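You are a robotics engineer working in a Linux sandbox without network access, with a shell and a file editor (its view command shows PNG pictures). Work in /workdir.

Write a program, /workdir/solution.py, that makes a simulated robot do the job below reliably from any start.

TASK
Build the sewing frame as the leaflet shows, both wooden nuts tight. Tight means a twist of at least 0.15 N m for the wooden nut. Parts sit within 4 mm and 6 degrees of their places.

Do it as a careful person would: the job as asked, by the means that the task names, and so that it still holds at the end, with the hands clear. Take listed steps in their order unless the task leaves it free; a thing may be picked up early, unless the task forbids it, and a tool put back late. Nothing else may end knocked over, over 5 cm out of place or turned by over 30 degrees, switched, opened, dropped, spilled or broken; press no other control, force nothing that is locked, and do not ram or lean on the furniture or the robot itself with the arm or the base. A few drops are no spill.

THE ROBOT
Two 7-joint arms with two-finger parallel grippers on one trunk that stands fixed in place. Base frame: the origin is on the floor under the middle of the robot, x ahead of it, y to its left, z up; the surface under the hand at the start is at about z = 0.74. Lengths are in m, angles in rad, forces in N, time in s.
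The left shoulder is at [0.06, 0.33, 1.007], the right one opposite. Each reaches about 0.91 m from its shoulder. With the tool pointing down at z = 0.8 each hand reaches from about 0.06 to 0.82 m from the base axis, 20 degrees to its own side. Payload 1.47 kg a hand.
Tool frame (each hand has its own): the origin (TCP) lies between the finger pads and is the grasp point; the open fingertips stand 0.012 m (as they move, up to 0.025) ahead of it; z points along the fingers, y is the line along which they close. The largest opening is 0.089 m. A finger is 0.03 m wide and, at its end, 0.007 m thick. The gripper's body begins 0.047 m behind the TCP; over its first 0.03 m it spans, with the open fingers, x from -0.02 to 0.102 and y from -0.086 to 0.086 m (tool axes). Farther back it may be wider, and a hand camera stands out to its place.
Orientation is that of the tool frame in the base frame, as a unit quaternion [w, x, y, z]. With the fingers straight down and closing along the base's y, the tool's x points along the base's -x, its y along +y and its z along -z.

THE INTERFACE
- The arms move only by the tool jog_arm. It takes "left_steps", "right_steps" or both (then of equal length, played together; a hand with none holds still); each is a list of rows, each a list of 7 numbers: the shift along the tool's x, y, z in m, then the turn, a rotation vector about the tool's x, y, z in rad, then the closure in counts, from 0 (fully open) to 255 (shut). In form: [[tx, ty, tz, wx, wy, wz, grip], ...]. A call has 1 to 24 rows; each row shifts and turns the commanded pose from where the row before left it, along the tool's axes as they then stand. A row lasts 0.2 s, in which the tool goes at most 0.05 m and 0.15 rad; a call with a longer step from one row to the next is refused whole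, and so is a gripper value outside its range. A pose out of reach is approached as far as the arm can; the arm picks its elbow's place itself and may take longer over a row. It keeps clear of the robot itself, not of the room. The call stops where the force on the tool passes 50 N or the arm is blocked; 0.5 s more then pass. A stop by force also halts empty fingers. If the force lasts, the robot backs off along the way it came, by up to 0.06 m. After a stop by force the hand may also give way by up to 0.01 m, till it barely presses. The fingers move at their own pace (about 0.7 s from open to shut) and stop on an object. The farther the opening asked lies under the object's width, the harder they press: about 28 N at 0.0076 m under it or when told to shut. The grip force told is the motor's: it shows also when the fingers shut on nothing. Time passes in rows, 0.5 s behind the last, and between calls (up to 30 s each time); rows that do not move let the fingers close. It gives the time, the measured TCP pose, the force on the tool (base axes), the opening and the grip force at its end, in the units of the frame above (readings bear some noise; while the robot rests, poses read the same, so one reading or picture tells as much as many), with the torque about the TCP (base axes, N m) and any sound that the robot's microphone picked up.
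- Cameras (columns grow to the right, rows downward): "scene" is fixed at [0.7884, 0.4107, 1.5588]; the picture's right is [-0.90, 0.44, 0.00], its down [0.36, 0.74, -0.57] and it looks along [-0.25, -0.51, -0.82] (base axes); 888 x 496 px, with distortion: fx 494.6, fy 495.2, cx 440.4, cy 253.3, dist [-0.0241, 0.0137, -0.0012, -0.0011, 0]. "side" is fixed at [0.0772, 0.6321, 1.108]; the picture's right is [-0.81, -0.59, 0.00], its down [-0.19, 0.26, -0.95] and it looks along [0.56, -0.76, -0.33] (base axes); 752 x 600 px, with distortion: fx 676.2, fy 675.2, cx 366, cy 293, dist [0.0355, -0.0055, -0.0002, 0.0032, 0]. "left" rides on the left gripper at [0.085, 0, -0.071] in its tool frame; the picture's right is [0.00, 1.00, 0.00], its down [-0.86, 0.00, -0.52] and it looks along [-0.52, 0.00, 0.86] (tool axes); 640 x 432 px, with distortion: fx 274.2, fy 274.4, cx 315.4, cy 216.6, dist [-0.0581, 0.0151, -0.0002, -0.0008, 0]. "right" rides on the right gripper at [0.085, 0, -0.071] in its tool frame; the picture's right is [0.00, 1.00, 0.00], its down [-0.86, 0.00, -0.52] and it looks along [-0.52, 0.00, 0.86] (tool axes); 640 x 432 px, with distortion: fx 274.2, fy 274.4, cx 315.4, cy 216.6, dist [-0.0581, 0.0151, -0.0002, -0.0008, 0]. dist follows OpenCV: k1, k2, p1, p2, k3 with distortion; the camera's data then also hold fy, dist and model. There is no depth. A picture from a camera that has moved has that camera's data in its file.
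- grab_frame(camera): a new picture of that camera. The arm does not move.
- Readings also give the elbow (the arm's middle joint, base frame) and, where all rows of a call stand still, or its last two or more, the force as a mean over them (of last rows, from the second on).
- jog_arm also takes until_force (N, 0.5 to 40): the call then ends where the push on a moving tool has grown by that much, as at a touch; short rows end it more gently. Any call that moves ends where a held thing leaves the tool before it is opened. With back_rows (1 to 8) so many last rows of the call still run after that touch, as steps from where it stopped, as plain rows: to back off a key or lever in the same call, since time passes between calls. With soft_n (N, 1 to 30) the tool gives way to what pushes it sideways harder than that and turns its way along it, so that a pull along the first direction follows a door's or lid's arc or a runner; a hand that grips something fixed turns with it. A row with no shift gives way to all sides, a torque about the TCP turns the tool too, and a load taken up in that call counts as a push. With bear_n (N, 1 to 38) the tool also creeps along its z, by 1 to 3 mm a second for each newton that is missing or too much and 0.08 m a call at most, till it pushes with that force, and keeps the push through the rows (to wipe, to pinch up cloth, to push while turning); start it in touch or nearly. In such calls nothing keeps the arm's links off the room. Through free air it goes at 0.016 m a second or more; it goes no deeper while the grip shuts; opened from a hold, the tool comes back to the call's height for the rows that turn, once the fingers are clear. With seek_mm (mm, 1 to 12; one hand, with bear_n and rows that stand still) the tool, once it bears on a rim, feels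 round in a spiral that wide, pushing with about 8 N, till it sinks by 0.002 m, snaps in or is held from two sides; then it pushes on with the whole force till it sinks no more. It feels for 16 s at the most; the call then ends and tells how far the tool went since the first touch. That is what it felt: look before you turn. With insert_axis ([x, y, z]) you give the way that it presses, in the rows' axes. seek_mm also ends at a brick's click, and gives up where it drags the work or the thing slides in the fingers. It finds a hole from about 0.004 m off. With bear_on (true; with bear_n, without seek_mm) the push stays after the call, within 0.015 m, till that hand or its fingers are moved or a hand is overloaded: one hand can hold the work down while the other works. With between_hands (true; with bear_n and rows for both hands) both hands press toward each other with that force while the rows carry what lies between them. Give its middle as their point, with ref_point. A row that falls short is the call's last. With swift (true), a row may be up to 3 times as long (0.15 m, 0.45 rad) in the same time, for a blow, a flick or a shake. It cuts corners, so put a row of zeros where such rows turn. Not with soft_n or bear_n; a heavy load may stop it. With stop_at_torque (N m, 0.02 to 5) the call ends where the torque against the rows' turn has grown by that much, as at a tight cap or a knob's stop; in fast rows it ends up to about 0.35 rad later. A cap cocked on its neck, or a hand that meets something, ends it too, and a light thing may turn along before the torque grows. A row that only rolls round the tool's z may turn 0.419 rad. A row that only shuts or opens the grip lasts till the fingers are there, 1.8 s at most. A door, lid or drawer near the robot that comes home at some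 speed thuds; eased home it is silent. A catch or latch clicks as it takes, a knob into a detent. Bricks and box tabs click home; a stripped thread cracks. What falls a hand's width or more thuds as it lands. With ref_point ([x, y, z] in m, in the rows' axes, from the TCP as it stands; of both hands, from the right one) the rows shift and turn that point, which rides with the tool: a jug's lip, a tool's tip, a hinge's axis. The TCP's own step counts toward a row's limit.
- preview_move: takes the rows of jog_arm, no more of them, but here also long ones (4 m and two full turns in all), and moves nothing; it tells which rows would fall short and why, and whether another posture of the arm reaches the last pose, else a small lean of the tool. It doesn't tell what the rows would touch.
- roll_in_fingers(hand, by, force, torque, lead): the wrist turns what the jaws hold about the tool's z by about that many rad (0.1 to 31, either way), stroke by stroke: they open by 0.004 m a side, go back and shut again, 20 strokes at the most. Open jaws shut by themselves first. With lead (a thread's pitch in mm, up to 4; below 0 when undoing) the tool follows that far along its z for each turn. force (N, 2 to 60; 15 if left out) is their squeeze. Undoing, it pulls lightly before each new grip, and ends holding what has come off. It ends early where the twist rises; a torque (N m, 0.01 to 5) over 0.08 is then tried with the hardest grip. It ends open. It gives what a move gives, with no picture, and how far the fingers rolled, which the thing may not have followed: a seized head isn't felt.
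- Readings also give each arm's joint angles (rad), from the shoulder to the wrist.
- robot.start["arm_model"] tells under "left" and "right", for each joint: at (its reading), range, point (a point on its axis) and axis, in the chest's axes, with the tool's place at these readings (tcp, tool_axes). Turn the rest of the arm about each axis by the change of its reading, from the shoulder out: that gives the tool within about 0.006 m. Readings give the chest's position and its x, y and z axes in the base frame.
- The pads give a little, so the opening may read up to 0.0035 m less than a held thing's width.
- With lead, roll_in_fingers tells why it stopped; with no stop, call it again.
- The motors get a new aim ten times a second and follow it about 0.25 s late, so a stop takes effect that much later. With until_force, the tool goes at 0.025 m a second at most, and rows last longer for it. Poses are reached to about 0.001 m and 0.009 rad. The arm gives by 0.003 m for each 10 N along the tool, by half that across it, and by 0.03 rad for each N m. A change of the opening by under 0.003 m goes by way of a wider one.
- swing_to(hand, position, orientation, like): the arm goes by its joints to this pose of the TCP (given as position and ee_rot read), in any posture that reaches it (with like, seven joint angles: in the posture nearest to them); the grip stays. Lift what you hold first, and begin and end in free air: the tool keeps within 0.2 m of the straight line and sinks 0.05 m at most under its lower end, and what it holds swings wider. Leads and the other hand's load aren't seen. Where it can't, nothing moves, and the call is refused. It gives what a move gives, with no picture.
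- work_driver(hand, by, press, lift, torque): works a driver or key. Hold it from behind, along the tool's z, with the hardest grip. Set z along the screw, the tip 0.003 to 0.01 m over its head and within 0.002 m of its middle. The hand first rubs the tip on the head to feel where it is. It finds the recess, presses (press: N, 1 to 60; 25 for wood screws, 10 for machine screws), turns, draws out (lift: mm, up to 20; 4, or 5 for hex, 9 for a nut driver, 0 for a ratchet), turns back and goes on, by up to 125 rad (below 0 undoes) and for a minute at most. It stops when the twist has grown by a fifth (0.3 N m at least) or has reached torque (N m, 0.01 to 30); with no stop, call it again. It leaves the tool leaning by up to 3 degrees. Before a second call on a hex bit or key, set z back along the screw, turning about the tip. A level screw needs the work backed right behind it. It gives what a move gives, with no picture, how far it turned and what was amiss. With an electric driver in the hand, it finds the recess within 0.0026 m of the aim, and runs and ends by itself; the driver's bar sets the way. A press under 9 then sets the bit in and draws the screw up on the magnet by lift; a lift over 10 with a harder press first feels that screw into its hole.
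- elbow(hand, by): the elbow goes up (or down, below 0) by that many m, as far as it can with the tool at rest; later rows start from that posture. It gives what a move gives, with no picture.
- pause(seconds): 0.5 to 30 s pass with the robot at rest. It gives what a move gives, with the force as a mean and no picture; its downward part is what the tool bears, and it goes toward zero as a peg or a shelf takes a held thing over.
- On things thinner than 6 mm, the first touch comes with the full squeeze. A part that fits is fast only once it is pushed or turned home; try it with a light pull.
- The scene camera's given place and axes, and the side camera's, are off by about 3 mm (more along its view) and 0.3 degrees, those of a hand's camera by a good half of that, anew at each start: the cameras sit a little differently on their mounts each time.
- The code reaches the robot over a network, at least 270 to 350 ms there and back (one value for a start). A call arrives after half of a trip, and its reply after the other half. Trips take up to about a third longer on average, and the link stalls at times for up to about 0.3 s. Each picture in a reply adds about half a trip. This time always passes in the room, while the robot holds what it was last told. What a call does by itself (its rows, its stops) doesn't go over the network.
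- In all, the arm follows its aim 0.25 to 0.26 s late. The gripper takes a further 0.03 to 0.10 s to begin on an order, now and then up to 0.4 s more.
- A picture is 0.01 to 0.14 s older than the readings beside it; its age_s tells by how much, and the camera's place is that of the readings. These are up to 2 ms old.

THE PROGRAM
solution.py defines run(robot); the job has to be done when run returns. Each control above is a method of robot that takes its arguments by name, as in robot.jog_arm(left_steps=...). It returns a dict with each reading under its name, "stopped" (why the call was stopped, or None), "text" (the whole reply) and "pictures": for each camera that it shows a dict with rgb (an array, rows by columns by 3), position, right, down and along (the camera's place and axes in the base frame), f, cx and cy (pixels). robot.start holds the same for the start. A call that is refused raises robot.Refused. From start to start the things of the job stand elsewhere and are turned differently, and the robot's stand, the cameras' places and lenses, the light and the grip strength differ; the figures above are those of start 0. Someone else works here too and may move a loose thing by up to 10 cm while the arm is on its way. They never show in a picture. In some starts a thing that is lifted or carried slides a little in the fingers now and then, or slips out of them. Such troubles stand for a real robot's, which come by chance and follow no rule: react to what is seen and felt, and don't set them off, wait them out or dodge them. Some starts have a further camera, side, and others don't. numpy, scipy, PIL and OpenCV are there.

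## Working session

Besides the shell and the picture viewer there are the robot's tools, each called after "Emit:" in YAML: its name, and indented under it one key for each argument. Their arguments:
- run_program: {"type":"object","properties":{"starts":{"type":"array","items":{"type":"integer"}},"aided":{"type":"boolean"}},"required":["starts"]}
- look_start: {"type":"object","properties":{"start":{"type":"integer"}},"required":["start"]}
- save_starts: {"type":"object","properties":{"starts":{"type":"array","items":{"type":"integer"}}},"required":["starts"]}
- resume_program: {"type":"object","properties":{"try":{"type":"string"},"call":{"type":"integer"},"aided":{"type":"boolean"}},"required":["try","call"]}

Start 0 reads:
t: 0.0
left_position: [0.4321, 0.1657, 1.0613]
left_ee_rot: [0.0, 0.0, 1.0, 0.0]
left_force: [0.3, -0.7, 0.3]
left_moment: [0.01, -0.01, -0.01]
left_gripper_width: 0.0889
left_grip_force: 0.0
left_joint angles: [0.693, -0.255, -0.243, 2.026, -0.061, 1.363, -2.67]
left_elbow: [0.049, 0.3537, 1.302]
right_position: [0.4483, -0.2565, 1.0261]
right_ee_rot: [0.0, 0.001, 1.0, 0.0]
right_force: [0.0, -0.8, 0.5]
right_moment: [-0.02, -0.01, -0.02]
right_gripper_width: 0.0886
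right_grip_force: 0.0
right_joint angles: [1.644, -0.824, -1.052, 2.107, -0.691, 1.536, -2.34]
right_elbow: [0.1207, -0.5221, 1.2254]
chest position: [-0.0001, -0.0001, 1.0071]
chest axes: [[1.0, -0.0002, 0.0], [0.0002, 1.0, 0.0], [0.0, 0.0, 1.0]]
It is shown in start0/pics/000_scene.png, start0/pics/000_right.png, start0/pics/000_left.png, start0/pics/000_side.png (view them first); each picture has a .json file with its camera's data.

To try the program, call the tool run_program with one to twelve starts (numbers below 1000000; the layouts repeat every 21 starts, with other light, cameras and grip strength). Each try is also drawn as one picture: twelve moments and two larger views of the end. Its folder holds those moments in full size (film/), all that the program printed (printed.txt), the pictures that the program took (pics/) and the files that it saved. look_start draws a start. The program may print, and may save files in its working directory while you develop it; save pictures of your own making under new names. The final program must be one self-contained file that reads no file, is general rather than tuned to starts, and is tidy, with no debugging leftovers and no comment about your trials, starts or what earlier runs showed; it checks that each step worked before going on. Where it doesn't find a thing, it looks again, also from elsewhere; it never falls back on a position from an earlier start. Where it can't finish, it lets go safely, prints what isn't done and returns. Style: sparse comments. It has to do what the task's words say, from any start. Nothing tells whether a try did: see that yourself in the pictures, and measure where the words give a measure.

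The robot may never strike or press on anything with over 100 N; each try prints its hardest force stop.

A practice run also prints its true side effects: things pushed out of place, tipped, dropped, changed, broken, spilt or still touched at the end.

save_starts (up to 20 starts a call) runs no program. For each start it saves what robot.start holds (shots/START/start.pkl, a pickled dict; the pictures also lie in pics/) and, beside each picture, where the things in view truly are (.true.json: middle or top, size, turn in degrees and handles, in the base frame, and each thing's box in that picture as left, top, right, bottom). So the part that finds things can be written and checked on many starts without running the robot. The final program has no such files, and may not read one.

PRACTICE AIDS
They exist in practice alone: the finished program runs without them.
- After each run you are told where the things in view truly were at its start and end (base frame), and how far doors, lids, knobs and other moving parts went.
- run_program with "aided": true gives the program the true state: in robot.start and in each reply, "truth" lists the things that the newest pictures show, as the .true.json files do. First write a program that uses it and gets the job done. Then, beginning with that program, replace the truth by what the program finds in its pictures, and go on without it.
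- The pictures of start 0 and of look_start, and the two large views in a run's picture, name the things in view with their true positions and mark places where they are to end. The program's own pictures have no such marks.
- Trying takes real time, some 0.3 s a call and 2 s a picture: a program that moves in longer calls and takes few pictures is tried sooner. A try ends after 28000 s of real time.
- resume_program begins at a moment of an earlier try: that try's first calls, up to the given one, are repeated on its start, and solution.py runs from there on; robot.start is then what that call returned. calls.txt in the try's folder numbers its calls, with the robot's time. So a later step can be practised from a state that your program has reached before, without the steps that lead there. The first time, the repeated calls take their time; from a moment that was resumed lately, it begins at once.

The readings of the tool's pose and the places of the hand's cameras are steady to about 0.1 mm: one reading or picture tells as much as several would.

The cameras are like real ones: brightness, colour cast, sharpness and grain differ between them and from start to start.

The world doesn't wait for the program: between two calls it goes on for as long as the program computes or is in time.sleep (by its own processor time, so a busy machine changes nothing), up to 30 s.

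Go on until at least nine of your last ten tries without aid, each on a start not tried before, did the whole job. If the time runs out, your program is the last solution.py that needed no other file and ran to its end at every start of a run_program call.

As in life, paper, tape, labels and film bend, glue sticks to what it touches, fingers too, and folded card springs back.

```bash
cd /workdir; ls -laR . | head -60; nproc; free -g; python3 -c "import cv2, scipy, numpy; print(cv2.__version__, scipy.__version__, numpy.__version__)"
```

```text
.:
total 16
drwxr-xr-x  4 agent agent 4096 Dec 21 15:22 .
drwxr-xr-x 22 root  root  4096 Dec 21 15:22 ..
drwxr-xr-x  2 agent agent 4096 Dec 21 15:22 pics
drwxr-xr-x  3 agent agent 4096 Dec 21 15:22 start0

./pics:
total 8
drwxr-xr-x 2 agent agent 4096 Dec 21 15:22 .
drwxr-xr-x 4 agent agent 4096 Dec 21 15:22 ..

./start0:
total 12
drwxr-xr-x 3 agent agent 4096 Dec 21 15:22 .
drwxr-xr-x 4 agent agent 4096 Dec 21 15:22 ..
drwxr-xr-x 2 agent agent 4096 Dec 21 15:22 pics

./start0/pics:
total 1872
drwxr-xr-x 2 agent agent   4096 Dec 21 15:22 .
drwxr-xr-x 3 agent agent   4096 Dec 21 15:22 ..
-rw-r--r-- 1 agent agent    270 Jan  1  1970 000_left.json
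-rw-r--r-- 1 agent agent 370742 Jan  1  1970 000_left.png
-rw-r--r-- 1 agent agent    278 Jan  1  1970 000_right.json
-rw-r--r-- 1 agent agent 349512 Jan  1  1970 000_right.png
-rw-r--r-- 1 agent agent    278 Jan  1  1970 000_scene.json
-rw-r--r-- 1 agent agent 591886 Jan  1  1970 000_scene.png
-rw-r--r-- 1 agent agent    276 Jan  1  1970 000_side.json
-rw-r--r-- 1 agent agent 571916 Jan  1  1970 000_side.png
2
               total        used        free      shared  buff/cache   available
Mem:               3           0           3           0           0           3
Swap:              0           0           0
4.12.0 1.16.1 2.3.5
```

View /workdir/start0/pics/000_scene.png

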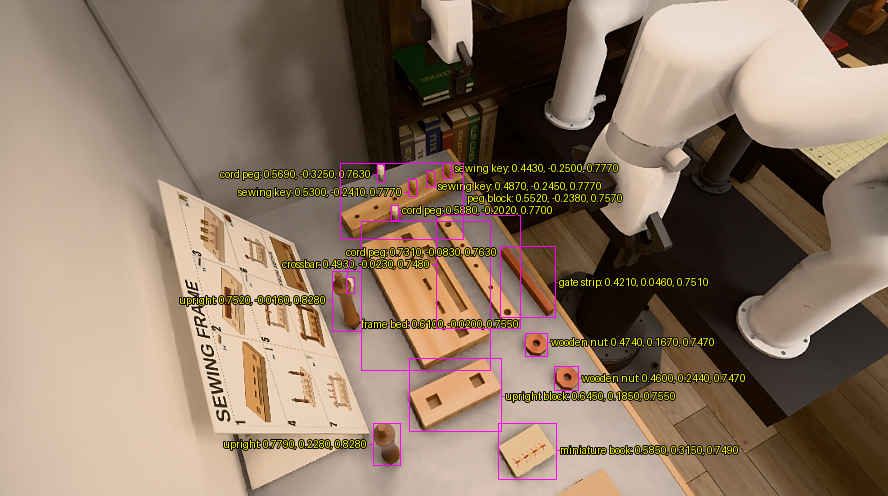

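View /workdir/start0/pics/000_right.png

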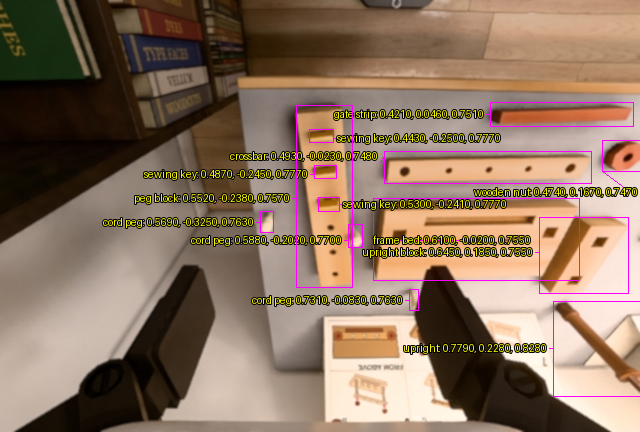

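View /workdir/start0/pics/000_left.png

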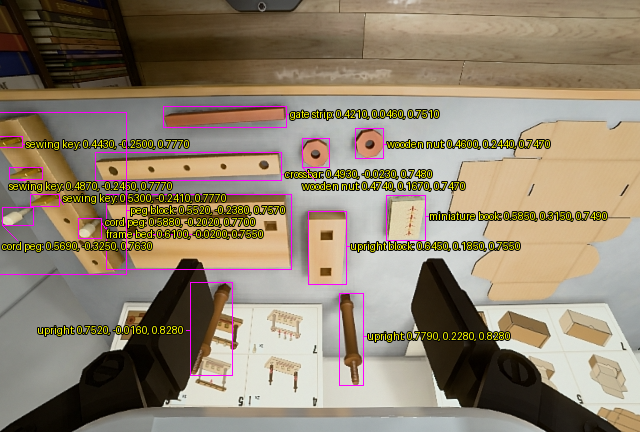

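View /workdir/start0/pics/000_side.png

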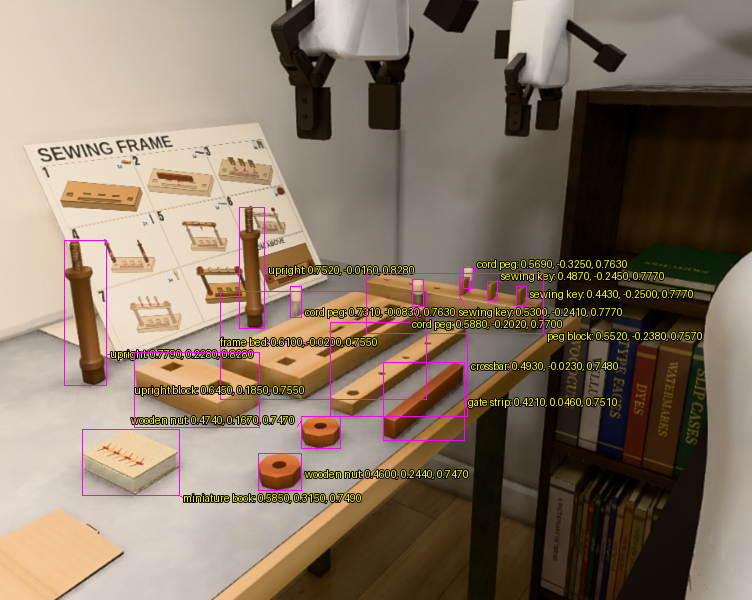

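Emit:
save_starts:
  starts: [0,1,2,3,4,5,6,7,8,9,10,11,12,13,14,15,16,17,18,19]

```text
shots/0: start.pkl, pics/000_scene.true.json, pics/000_right.true.json, pics/000_left.true.json, pics/000_side.true.json
shots/1: start.pkl, pics/000_scene.true.json, pics/000_right.true.json, pics/000_left.true.json, pics/000_side.true.json
shots/2: start.pkl, pics/000_scene.true.json, pics/000_right.true.json, pics/000_left.true.json, pics/000_side.true.json
shots/3: start.pkl, pics/000_scene.true.json, pics/000_right.true.json, pics/000_left.true.json, pics/000_side.true.json
shots/4: start.pkl, pics/000_scene.true.json, pics/000_right.true.json, pics/000_left.true.json, pics/000_side.true.json
shots/5: start.pkl, pics/000_scene.true.json, pics/000_right.true.json, pics/000_left.true.json, pics/000_side.true.json
shots/6: start.pkl, pics/000_scene.true.json, pics/000_right.true.json, pics/000_left.true.json, pics/000_side.true.json
shots/7: start.pkl, pics/000_scene.true.json, pics/000_right.true.json, pics/000_left.true.json, pics/000_side.true.json
shots/8: start.pkl, pics/000_scene.true.json, pics/000_right.true.json, pics/000_left.true.json, pics/000_side.true.json
shots/9: start.pkl, pics/000_scene.true.json, pics/000_right.true.json, pics/000_left.true.json, pics/000_side.true.json
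shots/10: start.pkl, pics/000_scene.true.json, pics/000_right.true.json, pics/000_left.true.json, pics/000_side.true.json
shots/11: start.pkl, pics/000_scene.true.json, pics/000_right.true.json, pics/000_left.true.json, pics/000_side.true.json
shots/12: start.pkl, pics/000_scene.true.json, pics/000_right.true.json, pics/000_left.true.json, pics/000_side.true.json
shots/13: start.pkl, pics/000_scene.true.json, pics/000_right.true.json, pics/000_left.true.json, pics/000_side.true.json
shots/14: start.pkl, pics/000_scene.true.json, pics/000_right.true.json, pics/000_left.true.json, pics/000_side.true.json
shots/15: start.pkl, pics/000_scene.true.json, pics/000_right.true.json, pics/000_left.true.json, pics/000_side.true.json
shots/16: start.pkl, pics/000_scene.true.json, pics/000_right.true.json, pics/000_left.true.json, pics/000_side.true.json
shots/17: start.pkl, pics/000_scene.true.json, pics/000_right.true.json, pics/000_left.true.json, pics/000_side.true.json
shots/18: start.pkl, pics/000_scene.true.json, pics/000_right.true.json, pics/000_left.true.json, pics/000_side.true.json
shots/19: start.pkl, pics/000_scene.true.json, pics/000_right.true.json, pics/000_left.true.json, pics/000_side.true.json
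```

```bash
cd /workdir; cat start0/pics/*.json; ls -R shots | head -40
```

```text
{"position": [0.3467, 0.1661, 1.1331], "right": [0.0003, 1.0, 0.0003], "down": [0.8559, -0.0004, 0.517], "along": [0.517, -0.0, -0.8559], "f": 274.2, "cx": 315.4, "cy": 216.6, "fy": 274.4, "dist": [-0.0581, 0.0151, -0.0002, -0.0008, 0], "model": "radial", "age_s": 0.09}{"position": [0.3634, -0.2569, 1.0971], "right": [0.0011, 1.0, -0.0001], "down": [0.8558, -0.0009, 0.5172], "along": [0.5172, -0.0007, -0.8558], "f": 274.2, "cx": 315.4, "cy": 216.6, "fy": 274.4, "dist": [-0.0581, 0.0151, -0.0002, -0.0008, 0], "model": "radial", "age_s": 0.095}{"position": [0.7884, 0.4107, 1.5588], "right": [-0.8964, 0.4432, 0.0], "down": [0.3642, 0.7368, -0.5697], "along": [-0.2524, -0.5107, -0.8219], "f": 494.6, "cx": 440.4, "cy": 253.3, "fy": 495.2, "dist": [-0.0241, 0.0137, -0.0012, -0.0011, 0], "model": "radial", "age_s": 0.096}{"position": [0.0772, 0.6321, 1.108], "right": [-0.805, -0.5932, 0.0], "down": [-0.1936, 0.2627, -0.9452], "along": [0.5608, -0.7609, -0.3264], "f": 676.2, "cx": 366.0, "cy": 293.0, "fy": 675.2, "dist": [0.0355, -0.0055, -0.0002, 0.0032, 0], "model": "radial", "age_s": 0.088}shots:
0
1
10
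11
12
13
14
15
16
17
18
19
2
3
4
5
6
7
8
9

shots/0:
pics
start.pkl

shots/0/pics:
000_left.json
000_left.png
000_left.true.json
000_right.json
000_right.png
000_right.true.json
000_scene.json
000_scene.png
000_scene.true.json
000_side.json
000_side.png
000_side.true.json
```

```bash
cd /workdir; cat shots/0/pics/000_scene.true.json; echo; python3 -c "
import pickle
d=pickle.load(open('shots/0/start.pkl','rb'))
for k,v in d.items():
    if k=='pictures':
        for c,p in v.items(): print(c,{a:(b if a!='rgb' else b.shape) for a,b in p.items()})
    else: print(k,':',v)
"
```

```text
{"time_s": 0.0, "things": [{"name": "frame bed", "centre": [0.61, -0.02, 0.755], "size": [0.28, 0.13, 0.03], "yaw": -89.0, "tilt": 0, "foot_top_z": [0.74, 0.77], "box": [361, 221, 490, 370]}, {"name": "upright", "centre": [0.752, -0.016, 0.828], "size": [0.03, 0.03, 0.176], "yaw": -149.0, "tilt": 0, "foot_top_z": [0.74, 0.916], "box": [332, 271, 361, 331]}, {"name": "upright", "centre": [0.779, 0.228, 0.828], "size": [0.03, 0.03, 0.176], "yaw": 9.0, "tilt": 0, "foot_top_z": [0.74, 0.916], "box": [373, 423, 400, 465]}, {"name": "crossbar", "centre": [0.493, -0.023, 0.748], "size": [0.274, 0.03, 0.016], "yaw": -88.0, "tilt": 0, "foot_top_z": [0.74, 0.756], "box": [436, 215, 520, 328]}, {"name": "gate strip", "centre": [0.421, 0.046, 0.751], "size": [0.16, 0.014, 0.022], "yaw": 93.0, "tilt": 0, "foot_top_z": [0.74, 0.762], "box": [500, 246, 555, 317]}, {"name": "sewing key", "centre": [0.443, -0.25, 0.777], "size": [0.026, 0.005, 0.038], "yaw": -84.0, "tilt": 0, "foot_top_z": [0.758, 0.796], "box": [443, 163, 451, 178]}, {"name": "cord peg", "centre": [0.731, -0.083, 0.763], "size": [0.016, 0.016, 0.046], "yaw": -124.0, "tilt": 0, "foot_top_z": [0.74, 0.786], "box": [346, 277, 354, 293]}, {"name":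 "sewing key", "centre": [0.487, -0.245, 0.777], "size": [0.026, 0.005, 0.038], "yaw": -84.0, "tilt": 0, "foot_top_z": [0.758, 0.796], "box": [426, 171, 434, 186]}, {"name": "cord peg", "centre": [0.569, -0.325, 0.763], "size": [0.016, 0.016, 0.046], "yaw": -122.0, "tilt": 0, "foot_top_z": [0.74, 0.786], "box": [377, 164, 384, 182]}, {"name": "sewing key", "centre": [0.53, -0.241, 0.777], "size": [0.026, 0.005, 0.038], "yaw": -84.0, "tilt": 0, "foot_top_z": [0.758, 0.796], "box": [408, 179, 416, 196]}, {"name": "cord peg", "centre": [0.588, -0.202, 0.77], "size": [0.016, 0.016, 0.046], "yaw": 84.0, "tilt": 7, "foot_top_z": [0.746, 0.794], "box": [391, 205, 398, 220]}, {"name": "wooden nut", "centre": [0.474, 0.167, 0.747], "size": [0.04, 0.038, 0.014], "yaw": -144.0, "tilt": 0, "foot_top_z": [0.74, 0.754], "box": [525, 333, 547, 356]}, {"name": "wooden nut", "centre": [0.46, 0.244, 0.747], "size": [0.04, 0.038, 0.014], "yaw": 35.0, "tilt": 0, "foot_top_z": [0.74, 0.754], "box": [554, 366, 578, 390]}, {"name": "peg block", "centre": [0.552, -0.238, 0.757], "size": [0.052, 0.27, 0.034], "yaw": -84.0, "tilt": 0, "foot_top_z": [0.74, 0.774], "box": [340, 163, 463, 239]}, {"name": "upright block", "centre": [0.645, 0.185, 0.755], "size": [0.06, 0.14, 0.03], "yaw": -90.0, "tilt": 0, "foot_top_z": [0.74, 0.77], "box": [409, 358, 501, 431]}, {"name": "miniature book", "centre": [0.585, 0.315, 0.749], "size": [0.052, 0.074, 0.018], "yaw": -87.0, "tilt": 0, "foot_top_z": [0.74, 0.758], "box": [498, 423, 556, 479]}]}
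stopped : None
text : t: 0.0
left_position: [0.4321, 0.1657, 1.0613]
left_ee_rot: [0.0, 0.0, 1.0, 0.0]
left_force: [0.3, -0.7, 0.3]
left_moment: [0.01, -0.01, -0.01]
left_gripper_width: 0.0889
left_grip_force: 0.0
left_joint angles: [0.693, -0.255, -0.243, 2.026, -0.061, 1.363, -2.67]
left_elbow: [0.049, 0.3537, 1.302]
right_position: [0.4483, -0.2565, 1.0261]
right_ee_rot: [0.0, 0.001, 1.0, 0.0]
right_force: [0.0, -0.8, 0.5]
right_moment: [-0.02, -0.01, -0.02]
right_gripper_width: 0.0886
right_grip_force: 0.0
right_joint angles: [1.644, -0.824, -1.052, 2.107, -0.691, 1.536, -2.34]
right_elbow: [0.1207, -0.5221, 1.2254]
chest position: [-0.0001, -0.0001, 1.0071]
chest axes: [[1.0, -0.0002, 0.0], [0.0002, 1.0, 0.0], [0.0, 0.0, 1.0]]
t : 0.0
left_position : [0.4321, 0.1657, 1.0613]
left_ee_rot : [0.0, 0.0, 1.0, 0.0]
left_force : [0.3, -0.7, 0.3]
left_moment : [0.01, -0.01, -0.01]
left_gripper_width : 0.0889
left_grip_force : 0.0
left_joint angles : [0.693, -0.255, -0.243, 2.026, -0.061, 1.363, -2.67]
left_elbow : [0.049, 0.3537, 1.302]
right_position : [0.4483, -0.2565, 1.0261]
right_ee_rot : [0.0, 0.001, 1.0, 0.0]
right_force : [0.0, -0.8, 0.5]
right_moment : [-0.02, -0.01, -0.02]
right_gripper_width : 0.0886
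right_grip_force : 0.0
right_joint angles : [1.644, -0.824, -1.052, 2.107, -0.691, 1.536, -2.34]
right_elbow : [0.1207, -0.5221, 1.2254]
chest position : [-0.0001, -0.0001, 1.0071]
chest axes : [[1.0, -0.0002, 0.0], [0.0002, 1.0, 0.0], [0.0, 0.0, 1.0]]
scene {'position': array([0.7884, 0.4107, 1.5588]), 'right': array([-0.8964,  0.4432,  0.    ]), 'down': array([ 0.3642,  0.7368, -0.5697]), 'along': array([-0.2524, -0.5107, -0.8219]), 'f': 494.6, 'cx': 440.4, 'cy': 253.3, 'fy': 495.2, 'dist': array([-0.0241,  0.0137, -0.0012, -0.0011,  0.    ]), 'model': 'radial', 'age_s': 0.096, 'rgb': (496, 888, 3)}
right {'position': array([ 0.3634, -0.2569,  1.0971]), 'right': array([ 1.1e-03,  1.0e+00, -1.0e-04]), 'down': array([ 0.8558, -0.0009,  0.5172]), 'along': array([ 5.172e-01, -7.000e-04, -8.558e-01]), 'f': 274.2, 'cx': 315.4, 'cy': 216.6, 'fy': 274.4, 'dist': array([-0.0581,  0.0151, -0.0002, -0.0008,  0.    ]), 'model': 'radial', 'age_s': 0.095, 'rgb': (432, 640, 3)}
left {'position': array([0.3467, 0.1661, 1.1331]), 'right': array([3.e-04, 1.e+00, 3.e-04]), 'down': array([ 8.559e-01, -4.000e-04,  5.170e-01]), 'along': array([ 0.517 , -0.    , -0.8559]), 'f': 274.2, 'cx': 315.4, 'cy': 216.6, 'fy': 274.4, 'dist': array([-0.0581,  0.0151, -0.0002, -0.0008,  0.    ]), 'model': 'radial', 'age_s': 0.09, 'rgb': (432, 640, 3)}
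side {'position': array([0.0772, 0.6321, 1.108 ]), 'right': array([-0.805 , -0.5932,  0.    ]), 'down': array([-0.1936,  0.2627, -0.9452]), 'along': array([ 0.5608, -0.7609, -0.3264]), 'f': 676.2, 'cx': 366.0, 'cy': 293.0, 'fy': 675.2, 'dist': array([ 0.0355, -0.0055, -0.0002,  0.0032,  0.    ]), 'model': 'radial', 'age_s': 0.088, 'rgb': (600, 752, 3)}
arm_model : {'left': {'at': [0.69255, -0.25447, -0.24225, 2.02685, -0.06178, 1.36258, -2.67105], 'range': [[-3.05433, 3.05433], [-2.02458, 2.05949], [-3.05433, 3.05433], [-0.05236, 3.15905], [-3.05433, 3.05433], [-1.65806, 3.10669], [-3.05433, 3.05433]], 'point': [[0.06, 0.33, 0.0], [0.06, 0.33, 0.0], [0.0032, 0.3771, 0.2836], [0.0492, 0.3553, 0.2964], [0.3643, 0.2003, 0.3012], [0.3643, 0.2003, 0.3012], [0.4321, 0.1659, 0.2042]], 'axis': [[0.0, 0.0, -1.0], [0.6385, 0.7696, 0.0], [0.1937, -0.1607, -0.9678], [0.4413, 0.8953, -0.0604], [-0.872, 0.4437, 0.2068], [0.4535, 0.8913, 0.0001], [0.0, -0.0001, 1.0]], 'slides': [False, False, False, False, False, False, False], 'tcp': [0.4321, 0.1659, 0.0544], 'tool_axes': [[-1.0, 0.0002, 0.0], [0.0002, 1.0, 0.0001], [0.0, 0.0001, -1.0]]}, 'right': {'at': [1.64358, -0.82327, -1.05243, 2.10696, -0.69132, 1.53554, -2.34084], 'range': [[-3.05433, 3.05433], [-2.02458, 2.05949], [-3.05433, 3.05433], [-0.05236, 3.15905], [-3.05433, 3.05433], [-1.65806, 3.10669], [-3.05433, 3.05433]], 'point': [[0.06, -0.33, 0.0], [0.06, -0.33, 0.0], [0.0756, -0.5443, 0.1992], [0.1198, -0.5234, 0.2183], [0.3952, -0.3108, 0.266], [0.3952, -0.3108, 0.266], [0.4482, -0.2563, 0.169]], 'axis': [[0.0, 0.0, 1.0], [-0.9974, -0.0726, 0.0], [0.0533, -0.7314, 0.6798], [-0.537, 0.553, 0.637], [0.6965, 0.7167, -0.035], [-0.7172, 0.6969, -0.0002], [0.0003, 0.0, -1.0]], 'slides': [False, False, False, False, False, False, False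], 'tcp': [0.4483, -0.2563, 0.0192], 'tool_axes': [[-1.0, 0.001, -0.0003], [0.001, 1.0, 0.0], [0.0003, 0.0, -1.0]]}}
```

Emit:
save_starts:
  starts: [20,21,22,23,24,25,26,27,28,29,30,31,32,33,34,35,36,37,38,39]

```text
shots/20: start.pkl, pics/000_scene.true.json, pics/000_right.true.json, pics/000_left.true.json, pics/000_side.true.json
shots/21: start.pkl, pics/000_scene.true.json, pics/000_right.true.json, pics/000_left.true.json, pics/000_side.true.json
shots/22: start.pkl, pics/000_scene.true.json, pics/000_right.true.json, pics/000_left.true.json, pics/000_side.true.json
shots/23: start.pkl, pics/000_scene.true.json, pics/000_right.true.json, pics/000_left.true.json, pics/000_side.true.json
shots/24: start.pkl, pics/000_scene.true.json, pics/000_right.true.json, pics/000_left.true.json, pics/000_side.true.json
shots/25: start.pkl, pics/000_scene.true.json, pics/000_right.true.json, pics/000_left.true.json, pics/000_side.true.json
shots/26: start.pkl, pics/000_scene.true.json, pics/000_right.true.json, pics/000_left.true.json, pics/000_side.true.json
shots/27: start.pkl, pics/000_scene.true.json, pics/000_right.true.json, pics/000_left.true.json, pics/000_side.true.json
shots/28: start.pkl, pics/000_scene.true.json, pics/000_right.true.json, pics/000_left.true.json, pics/000_side.true.json
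shots/29: start.pkl, pics/000_scene.true.json, pics/000_right.true.json, pics/000_left.true.json, pics/000_side.true.json
shots/30: start.pkl, pics/000_scene.true.json, pics/000_right.true.json, pics/000_left.true.json, pics/000_side.true.json
shots/31: start.pkl, pics/000_scene.true.json, pics/000_right.true.json, pics/000_left.true.json, pics/000_side.true.json
shots/32: start.pkl, pics/000_scene.true.json, pics/000_right.true.json, pics/000_left.true.json, pics/000_side.true.json
shots/33: start.pkl, pics/000_scene.true.json, pics/000_right.true.json, pics/000_left.true.json, pics/000_side.true.json
shots/34: start.pkl, pics/000_scene.true.json, pics/000_right.true.json, pics/000_left.true.json, pics/000_side.true.json
shots/35: start.pkl, pics/000_scene.true.json, pics/000_right.true.json, pics/000_left.true.json, pics/000_side.true.json
shots/36: start.pkl, pics/000_scene.true.json, pics/000_right.true.json, pics/000_left.true.json, pics/000_side.true.json
shots/37: start.pkl, pics/000_scene.true.json, pics/000_right.true.json, pics/000_left.true.json, pics/000_side.true.json
shots/38: start.pkl, pics/000_scene.true.json, pics/000_right.true.json, pics/000_left.true.json, pics/000_side.true.json
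shots/39: start.pkl, pics/000_scene.true.json, pics/000_right.true.json, pics/000_left.true.json, pics/000_side.true.json
```

```bash
cd /workdir; mkdir -p v; python3 -c "
import pickle, cv2, numpy as np
ims=[]
for s in range(21):
    d=pickle.load(open(f'shots/{s}/start.pkl','rb'))
    im=d['pictures']['scene']['rgb'][:,:,::-1].copy()
    print(s,{c:p['rgb'].shape for c,p in d['pictures'].items()}, d['pictures']['scene']['position'], d['pictures']['scene']['f'], d['pictures']['left']['f'], d['left_position'], d['right_position'], d['chest position'])
    im=cv2.resize(im,(660,370),interpolation=cv2.INTER_AREA)
    cv2.putText(im,str(s),(10,30),0,1,(0,0,255),2)
    ims.append(im)
for k in range(2):
    g=ims[k*12:k*12+12]
    while len(g)<12: g.append(np.zeros_like(ims[0]))
    cv2.imwrite(f'v/all{k}.png',np.vstack([np.hstack(g[i*3:i*3+3]) for i in range(4)]))
d=pickle.load(open(f'shots/0/start.pkl','rb'))
im=d['pictures']['side']['rgb'][:,:,::-1]
cv2.imwrite('v/side0.png',cv2.resize(im[110:510,0:600],None,fx=3,fy=3,interpolation=cv2.INTER_CUBIC))
"
```

```text
0 {'scene': (496, 888, 3), 'right': (432, 640, 3), 'left': (432, 640, 3), 'side': (600, 752, 3)} [0.7884 0.4107 1.5588] 494.6 274.2 [0.4321, 0.1657, 1.0613] [0.4483, -0.2565, 1.0261] [-0.0001, -0.0001, 1.0071]
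1 {'scene': (496, 888, 3), 'right': (432, 640, 3), 'left': (432, 640, 3), 'side': (600, 752, 3)} [0.2807 0.6251 1.3286] 634.2 274.2 [0.3794, 0.0967, 1.0777] [0.3988, -0.2347, 1.0462] [-0.0, -0.0, 1.0068]
2 {'scene': (496, 888, 3), 'right': (432, 640, 3), 'left': (432, 640, 3), 'side': (600, 752, 3)} [0.5722 0.74   1.3748] 612.4 274.2 [0.4568, 0.0737, 1.0113] [0.4828, -0.3308, 1.0107] [0.0, -0.0001, 1.0071]
3 {'scene': (496, 888, 3), 'right': (432, 640, 3), 'left': (432, 640, 3), 'side': (600, 752, 3)} [ 0.5525 -0.6776  1.548 ] 625.4 274.2 [0.3847, 0.0733, 1.0849] [0.4653, -0.3872, 1.0008] [0.0001, -0.0001, 1.007]
4 {'scene': (496, 888, 3), 'right': (432, 640, 3), 'left': (432, 640, 3), 'side': (600, 752, 3)} [ 0.8087 -0.6384  1.4826] 569.1 274.2 [0.5355, 0.0963, 0.9915] [0.3875, -0.253, 1.0709] [0.0001, 0.0001, 1.0068]
5 {'scene': (496, 888, 3), 'right': (432, 640, 3), 'left': (432, 640, 3), 'side': (600, 752, 3)} [0.5907 0.6018 1.3505] 582.8 274.2 [0.448, 0.1163, 1.0255] [0.4722, -0.3544, 1.06] [0.0, 0.0001, 1.0072]
6 {'scene': (496, 888, 3), 'right': (432, 640, 3), 'left': (432, 640, 3), 'side': (600, 752, 3)} [0.3579 0.4586 1.6656] 574.7 274.2 [0.3764, 0.1082, 1.0718] [0.589, -0.3018, 0.9943] [0.0, 0.0001, 1.007]
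7 {'scene': (496, 888, 3), 'right': (432, 640, 3), 'left': (432, 640, 3), 'side': (600, 752, 3)} [ 0.2409 -0.6982  1.3637] 572.0 274.2 [0.3774, 0.1048, 1.067] [0.4122, -0.2105, 1.0795] [-0.0, -0.0002, 1.007]
8 {'scene': (496, 888, 3), 'right': (432, 640, 3), 'left': (432, 640, 3), 'side': (600, 752, 3)} [0.422  0.6225 1.4554] 654.0 274.2 [0.4628, 0.0111, 1.09] [0.4873, -0.3602, 1.0034] [0.0001, 0.0001, 1.007]
9 {'scene': (496, 888, 3), 'right': (432, 640, 3), 'left': (432, 640, 3), 'side': (600, 752, 3)} [0.1954 0.7152 1.3726] 654.0 274.2 [0.3817, 0.0877, 1.0671] [0.4066, -0.2208, 1.0722] [-0.0001, 0.0001, 1.007]
10 {'scene': (496, 888, 3), 'right': (432, 640, 3), 'left': (432, 640, 3), 'side': (600, 752, 3)} [ 0.108  -0.6433  1.6571] 654.0 274.2 [0.4419, 0.1373, 0.9874] [0.3304, -0.6246, 1.082] [-0.0002, 0.0, 1.007]
11 {'scene': (496, 888, 3), 'right': (432, 640, 3), 'left': (432, 640, 3), 'side': (600, 752, 3)} [ 0.6606 -0.4037  1.6372] 584.2 274.2 [0.4405, 0.1415, 1.0342] [0.4184, -0.1975, 1.0896] [0.0, -0.0001, 1.0071]
12 {'scene': (496, 888, 3), 'right': (432, 640, 3), 'left': (432, 640, 3), 'side': (600, 752, 3)} [0.4897 0.5204 1.5203] 551.7 274.2 [0.3792, 0.0983, 1.0743] [0.3994, -0.2337, 1.0562] [0.0001, -0.0, 1.0069]
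13 {'scene': (496, 888, 3), 'right': (432, 640, 3), 'left': (432, 640, 3), 'side': (600, 752, 3)} [ 0.7063 -0.6248  1.5472] 559.1 274.2 [0.4416, 0.1381, 1.0063] [0.3918, -0.2461, 1.0733] [-0.0001, 0.0001, 1.0071]
14 {'scene': (496, 888, 3), 'right': (432, 640, 3), 'left': (432, 640, 3), 'side': (600, 752, 3)} [ 0.2341 -0.6248  1.3685] 618.7 274.2 [0.4311, 0.1681, 0.9969] [0.4171, -0.2006, 1.0898] [-0.0, 0.0, 1.007]
15 {'scene': (496, 888, 3), 'right': (432, 640, 3), 'left': (432, 640, 3), 'side': (600, 752, 3)} [0.3308 0.6538 1.4235] 510.3 274.2 [0.4584, 0.0649, 1.0079] [0.4809, -0.3417, 0.9964] [0.0, 0.0, 1.007]
16 {'scene': (496, 888, 3), 'right': (432, 640, 3), 'left': (432, 640, 3), 'side': (600, 752, 3)} [0.3698 0.5427 1.5694] 629.3 274.2 [0.3668, 0.1369, 1.0908] [0.4399, -0.2195, 1.0873] [0.0, -0.0, 1.0072]
17 {'scene': (496, 888, 3), 'right': (432, 640, 3), 'left': (432, 640, 3), 'side': (600, 752, 3)} [0.7388 0.5297 1.5728] 560.3 274.2 [0.4443, 0.1295, 1.0413] [0.4071, -0.22, 1.0572] [-0.0001, -0.0, 1.007]
18 {'scene': (496, 888, 3), 'right': (432, 640, 3), 'left': (432, 640, 3), 'side': (600, 752, 3)} [0.1538 0.6371 1.3908] 626.7 274.2 [0.3892, 0.0442, 1.097] [0.3867, -0.2538, 1.089] [-0.0, -0.0, 1.0068]
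19 {'scene': (496, 888, 3), 'right': (432, 640, 3), 'left': (432, 640, 3), 'side': (600, 752, 3)} [0.3873 0.6812 1.3385] 501.3 274.2 [0.434, 0.1611, 1.0329] [0.3986, -0.2356, 1.0961] [0.0001, 0.0001, 1.0068]
20 {'scene': (496, 888, 3), 'right': (432, 640, 3), 'left': (432, 640, 3), 'side': (600, 752, 3)} [0.2428 0.6271 1.39  ] 532.1 274.2 [0.4347, 0.1587, 1.053] [0.4221, -0.1897, 1.0399] [-0.0001, -0.0001, 1.007]
```

View /workdir/v/all0.png

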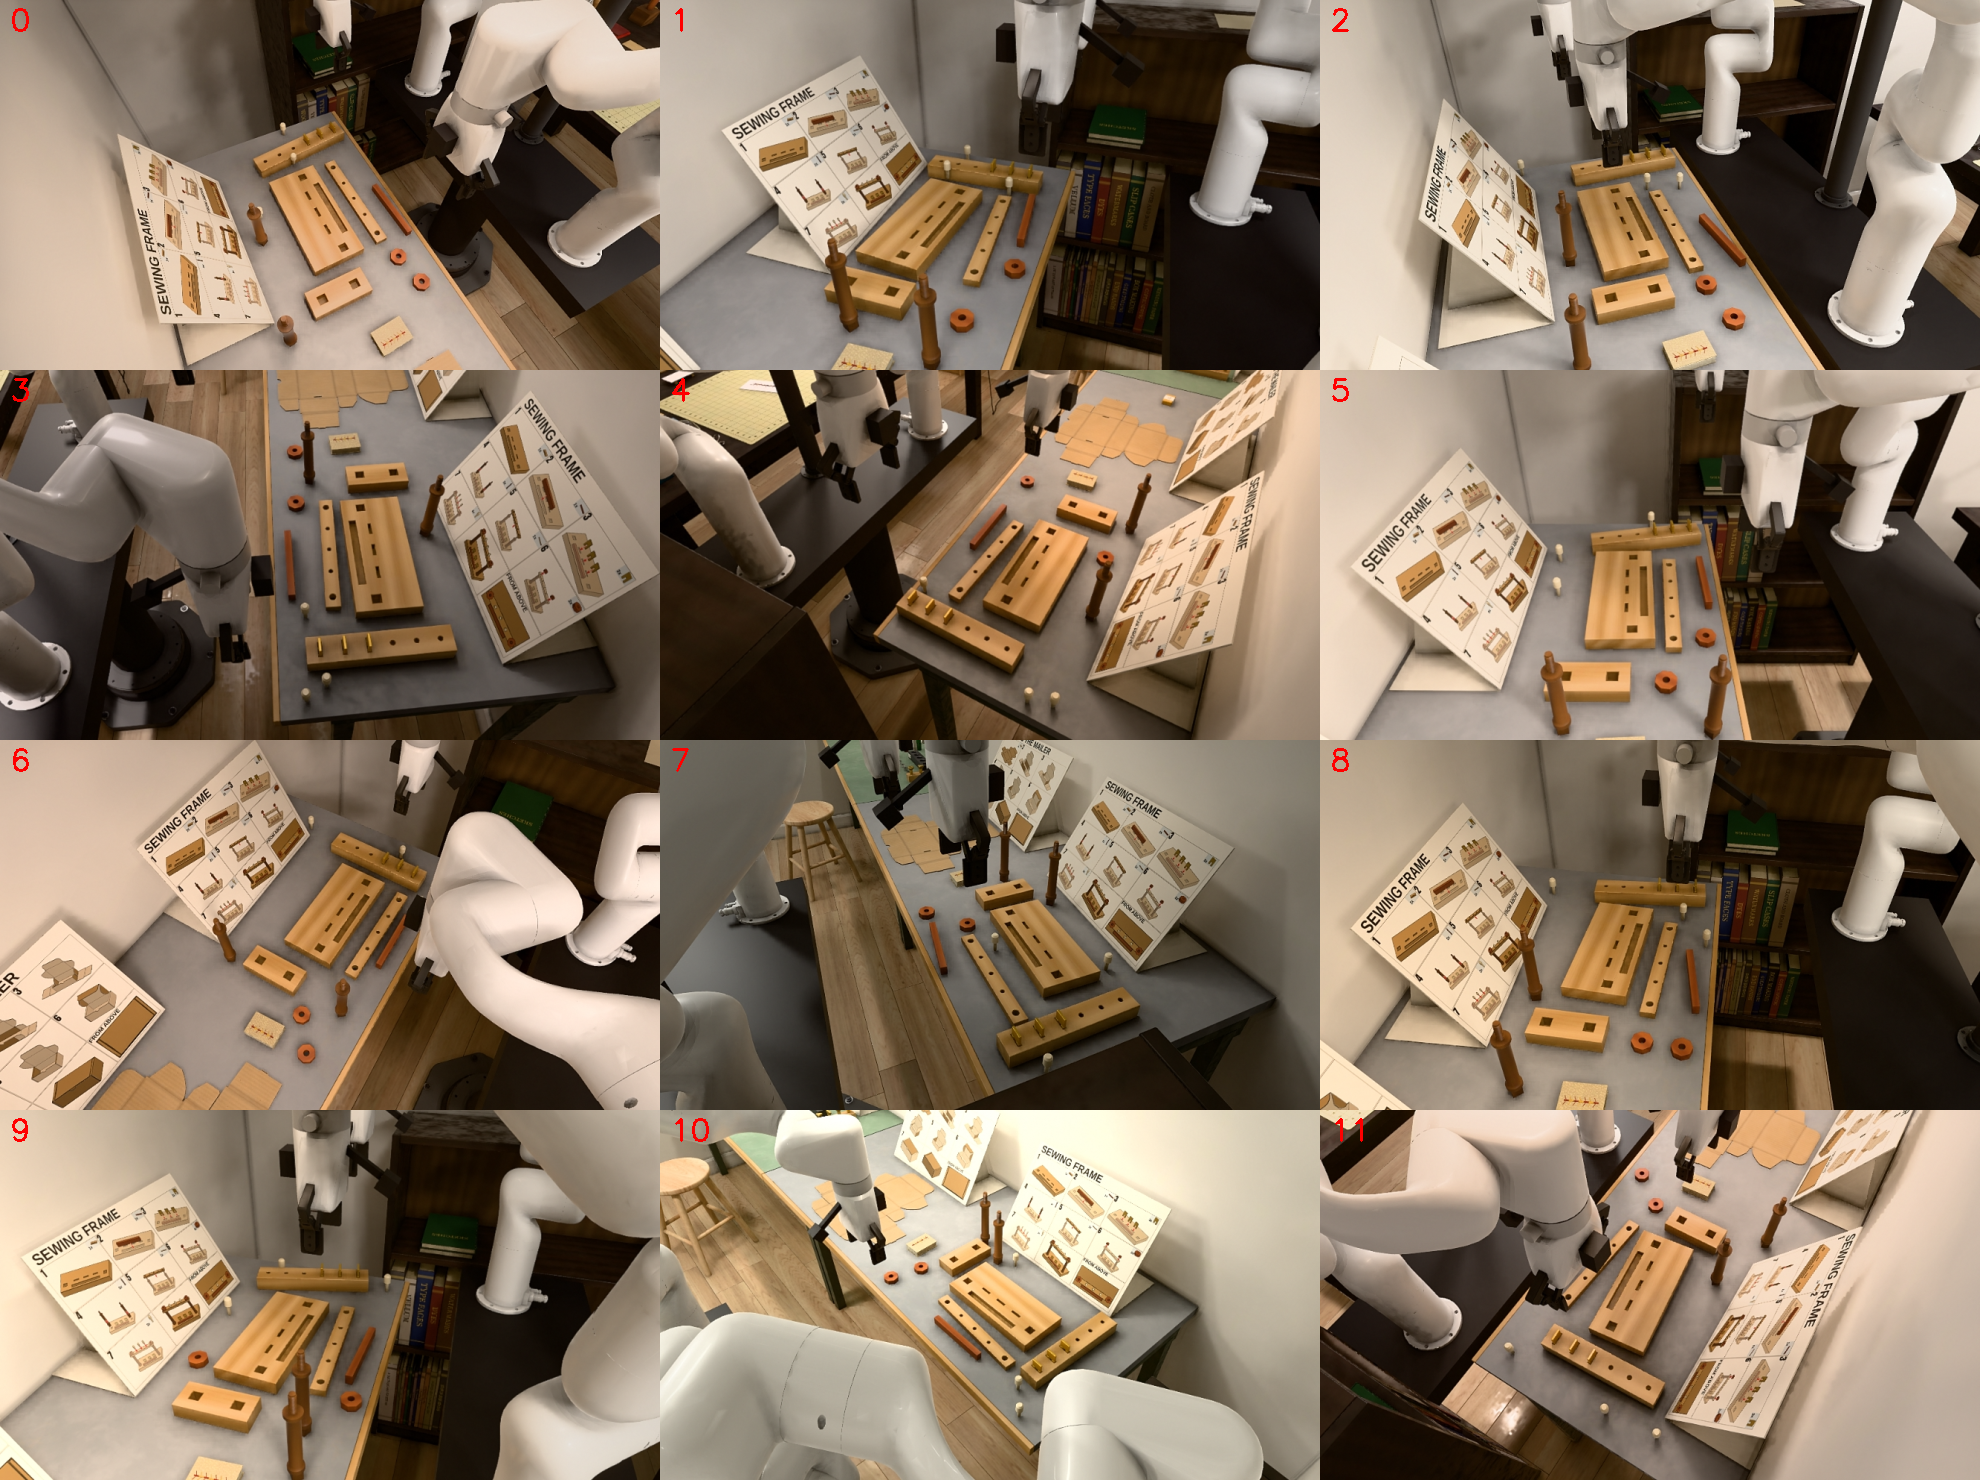

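View /workdir/v/side0.png

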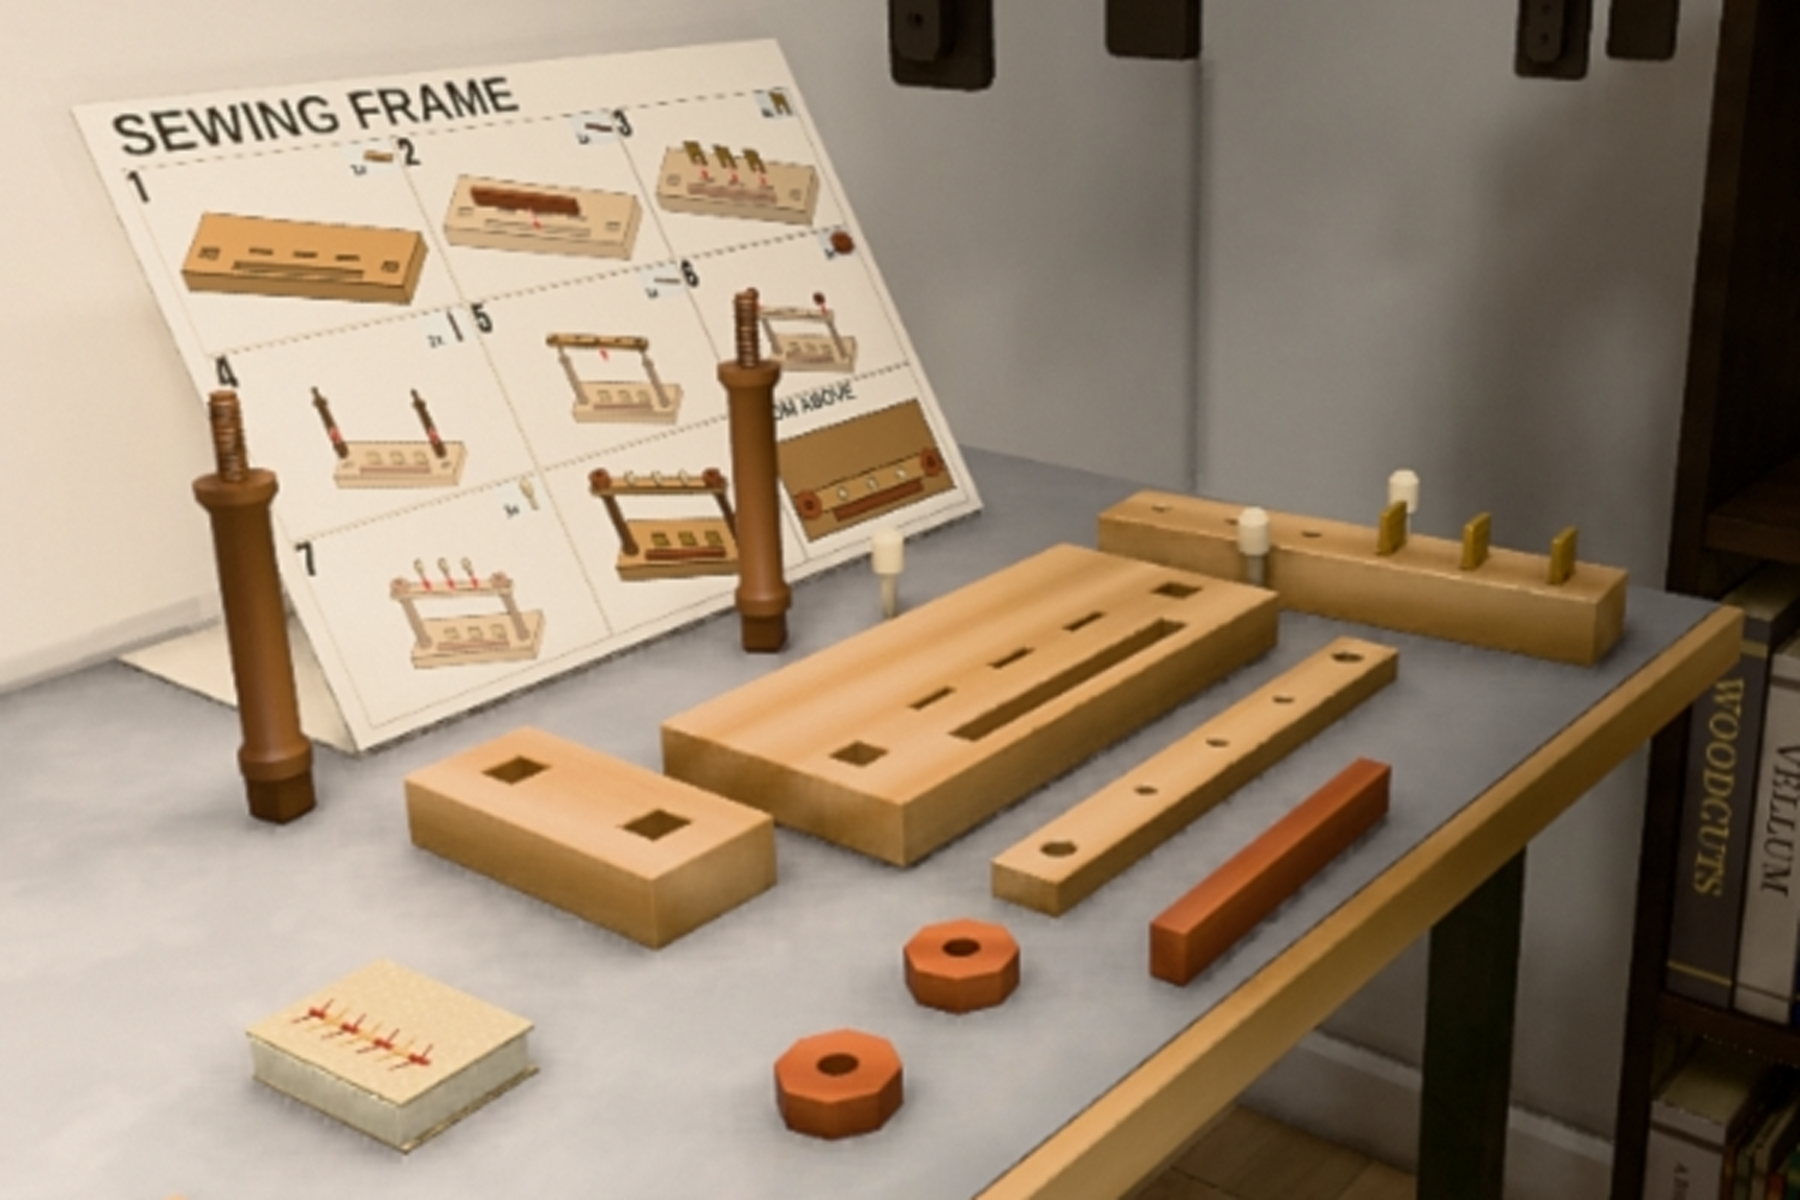

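```bash
cd /workdir; cat > tr.py <<'E'
import json,glob
def truth(s):
    out=[]
    for f in sorted(glob.glob(f'/workdir/shots/{s}/pics/*.true.json')):
        for t in json.load(open(f))['things']:
            if not any(o['name']==t['name'] and o.get('centre')==t.get('centre') for o in out): out.append(t)
    return sorted(out,key=lambda t:t['name'])
E
python3 -c "
from tr import *
names=set()
for s in range(21):
    T=truth(s)
    r=f'{s}: '
    last=None
    for t in T:
        names.add((t['name'],tuple(t['size'])))
        n=t['name']
        if n in('miniature book',): continue
        if n=='sewing key' and last==n: continue
        if n!=last: r+=' | '+n.split()[-1][:4].upper() if n.split()[-1]!='block' else ' | '+n[0].upper()+'B'
        last=n
        r+=' (%d,%d,%d%s)'%(t['centre'][0]*1000,t['centre'][1]*1000,t['yaw'],(' T%d z%d'%(t['tilt'],t['centre'][2]*1000) if t['tilt'] else ''))
    print(r)
print(names)
"
```

```text
0:  | PEG (731,-83,-124) (569,-325,-122) (588,-202,84 T7 z770) | CROS (493,-23,-88) | BED (610,-20,-89) | STRI (421,46,93) | PB (552,-238,-84) | KEY (443,-250,-84) | UPRI (752,-16,-149) (779,228,9) | UB (645,185,-90) | NUT (474,167,-144) (460,244,35)
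1:  | PEG (667,-260,-174 T1 z771) (655,-363,81) (512,-245,48) | CROS (504,-81,-86) | BED (640,-71,-96) | STRI (448,-153,-85) | PB (585,-290,-90) | KEY (475,-290,-90) | UPRI (494,227,176) (646,201,-25) | UB (645,135,-90) | NUT (480,139,175) (432,-4,132)
2:  | PEG (616,-316,-75) (320,-164,-98) (242,-145,143) | CROS (308,4,-89) | BED (424,-24,-88) | LEAF (685,-18,-90) | STRI (224,72,-80) | PB (356,-260,-86) | KEY (247,-267,-86) | UPRI (540,49,-9) (555,301,-103) | UB (445,185,-90) | NUT (286,272,164) (302,183,-75)Traceback (most recent call last):
  File "<string>", line 9, in <module>
    names.add((t['name'],tuple(t['size'])))
                               ~^^^^^^^^
KeyError: 'size'
```

Emit:
look_start:
  start: 7

```text
t: 0.0
left_position: [0.3774, 0.1048, 1.067]
left_ee_rot: [0.0, 0.0, 1.0, 0.0]
left_force: [0.7, 0.0, 0.5]
left_moment: [-0.03, 0.0, -0.03]
left_gripper_width: 0.0887
left_grip_force: 0.1
left_joint angles: [0.895, -0.316, -0.236, 2.065, -0.073, 1.384, -2.456]
left_elbow: [0.0425, 0.3703, 1.302]
right_position: [0.4122, -0.2105, 1.0795]
right_ee_rot: [0.0, 0.0, 1.0, 0.0]
right_force: [0.1, -0.2, -0.3]
right_moment: [-0.01, 0.01, -0.02]
right_gripper_width: 0.0891
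right_grip_force: 0.1
right_joint angles: [1.384, -0.574, -0.784, 2.058, -0.394, 1.517, -2.431]
right_elbow: [0.0748, -0.4652, 1.2736]
chest position: [-0.0, -0.0002, 1.007]
chest axes: [[1.0, -0.0002, 0.0], [0.0002, 1.0, 0.0], [0.0, 0.0, 1.0]]
pictures: runs/003_start7/pics/000_scene.png, runs/003_start7/pics/000_right.png, runs/003_start7/pics/000_left.png, runs/003_start7/pics/000_side.png
```

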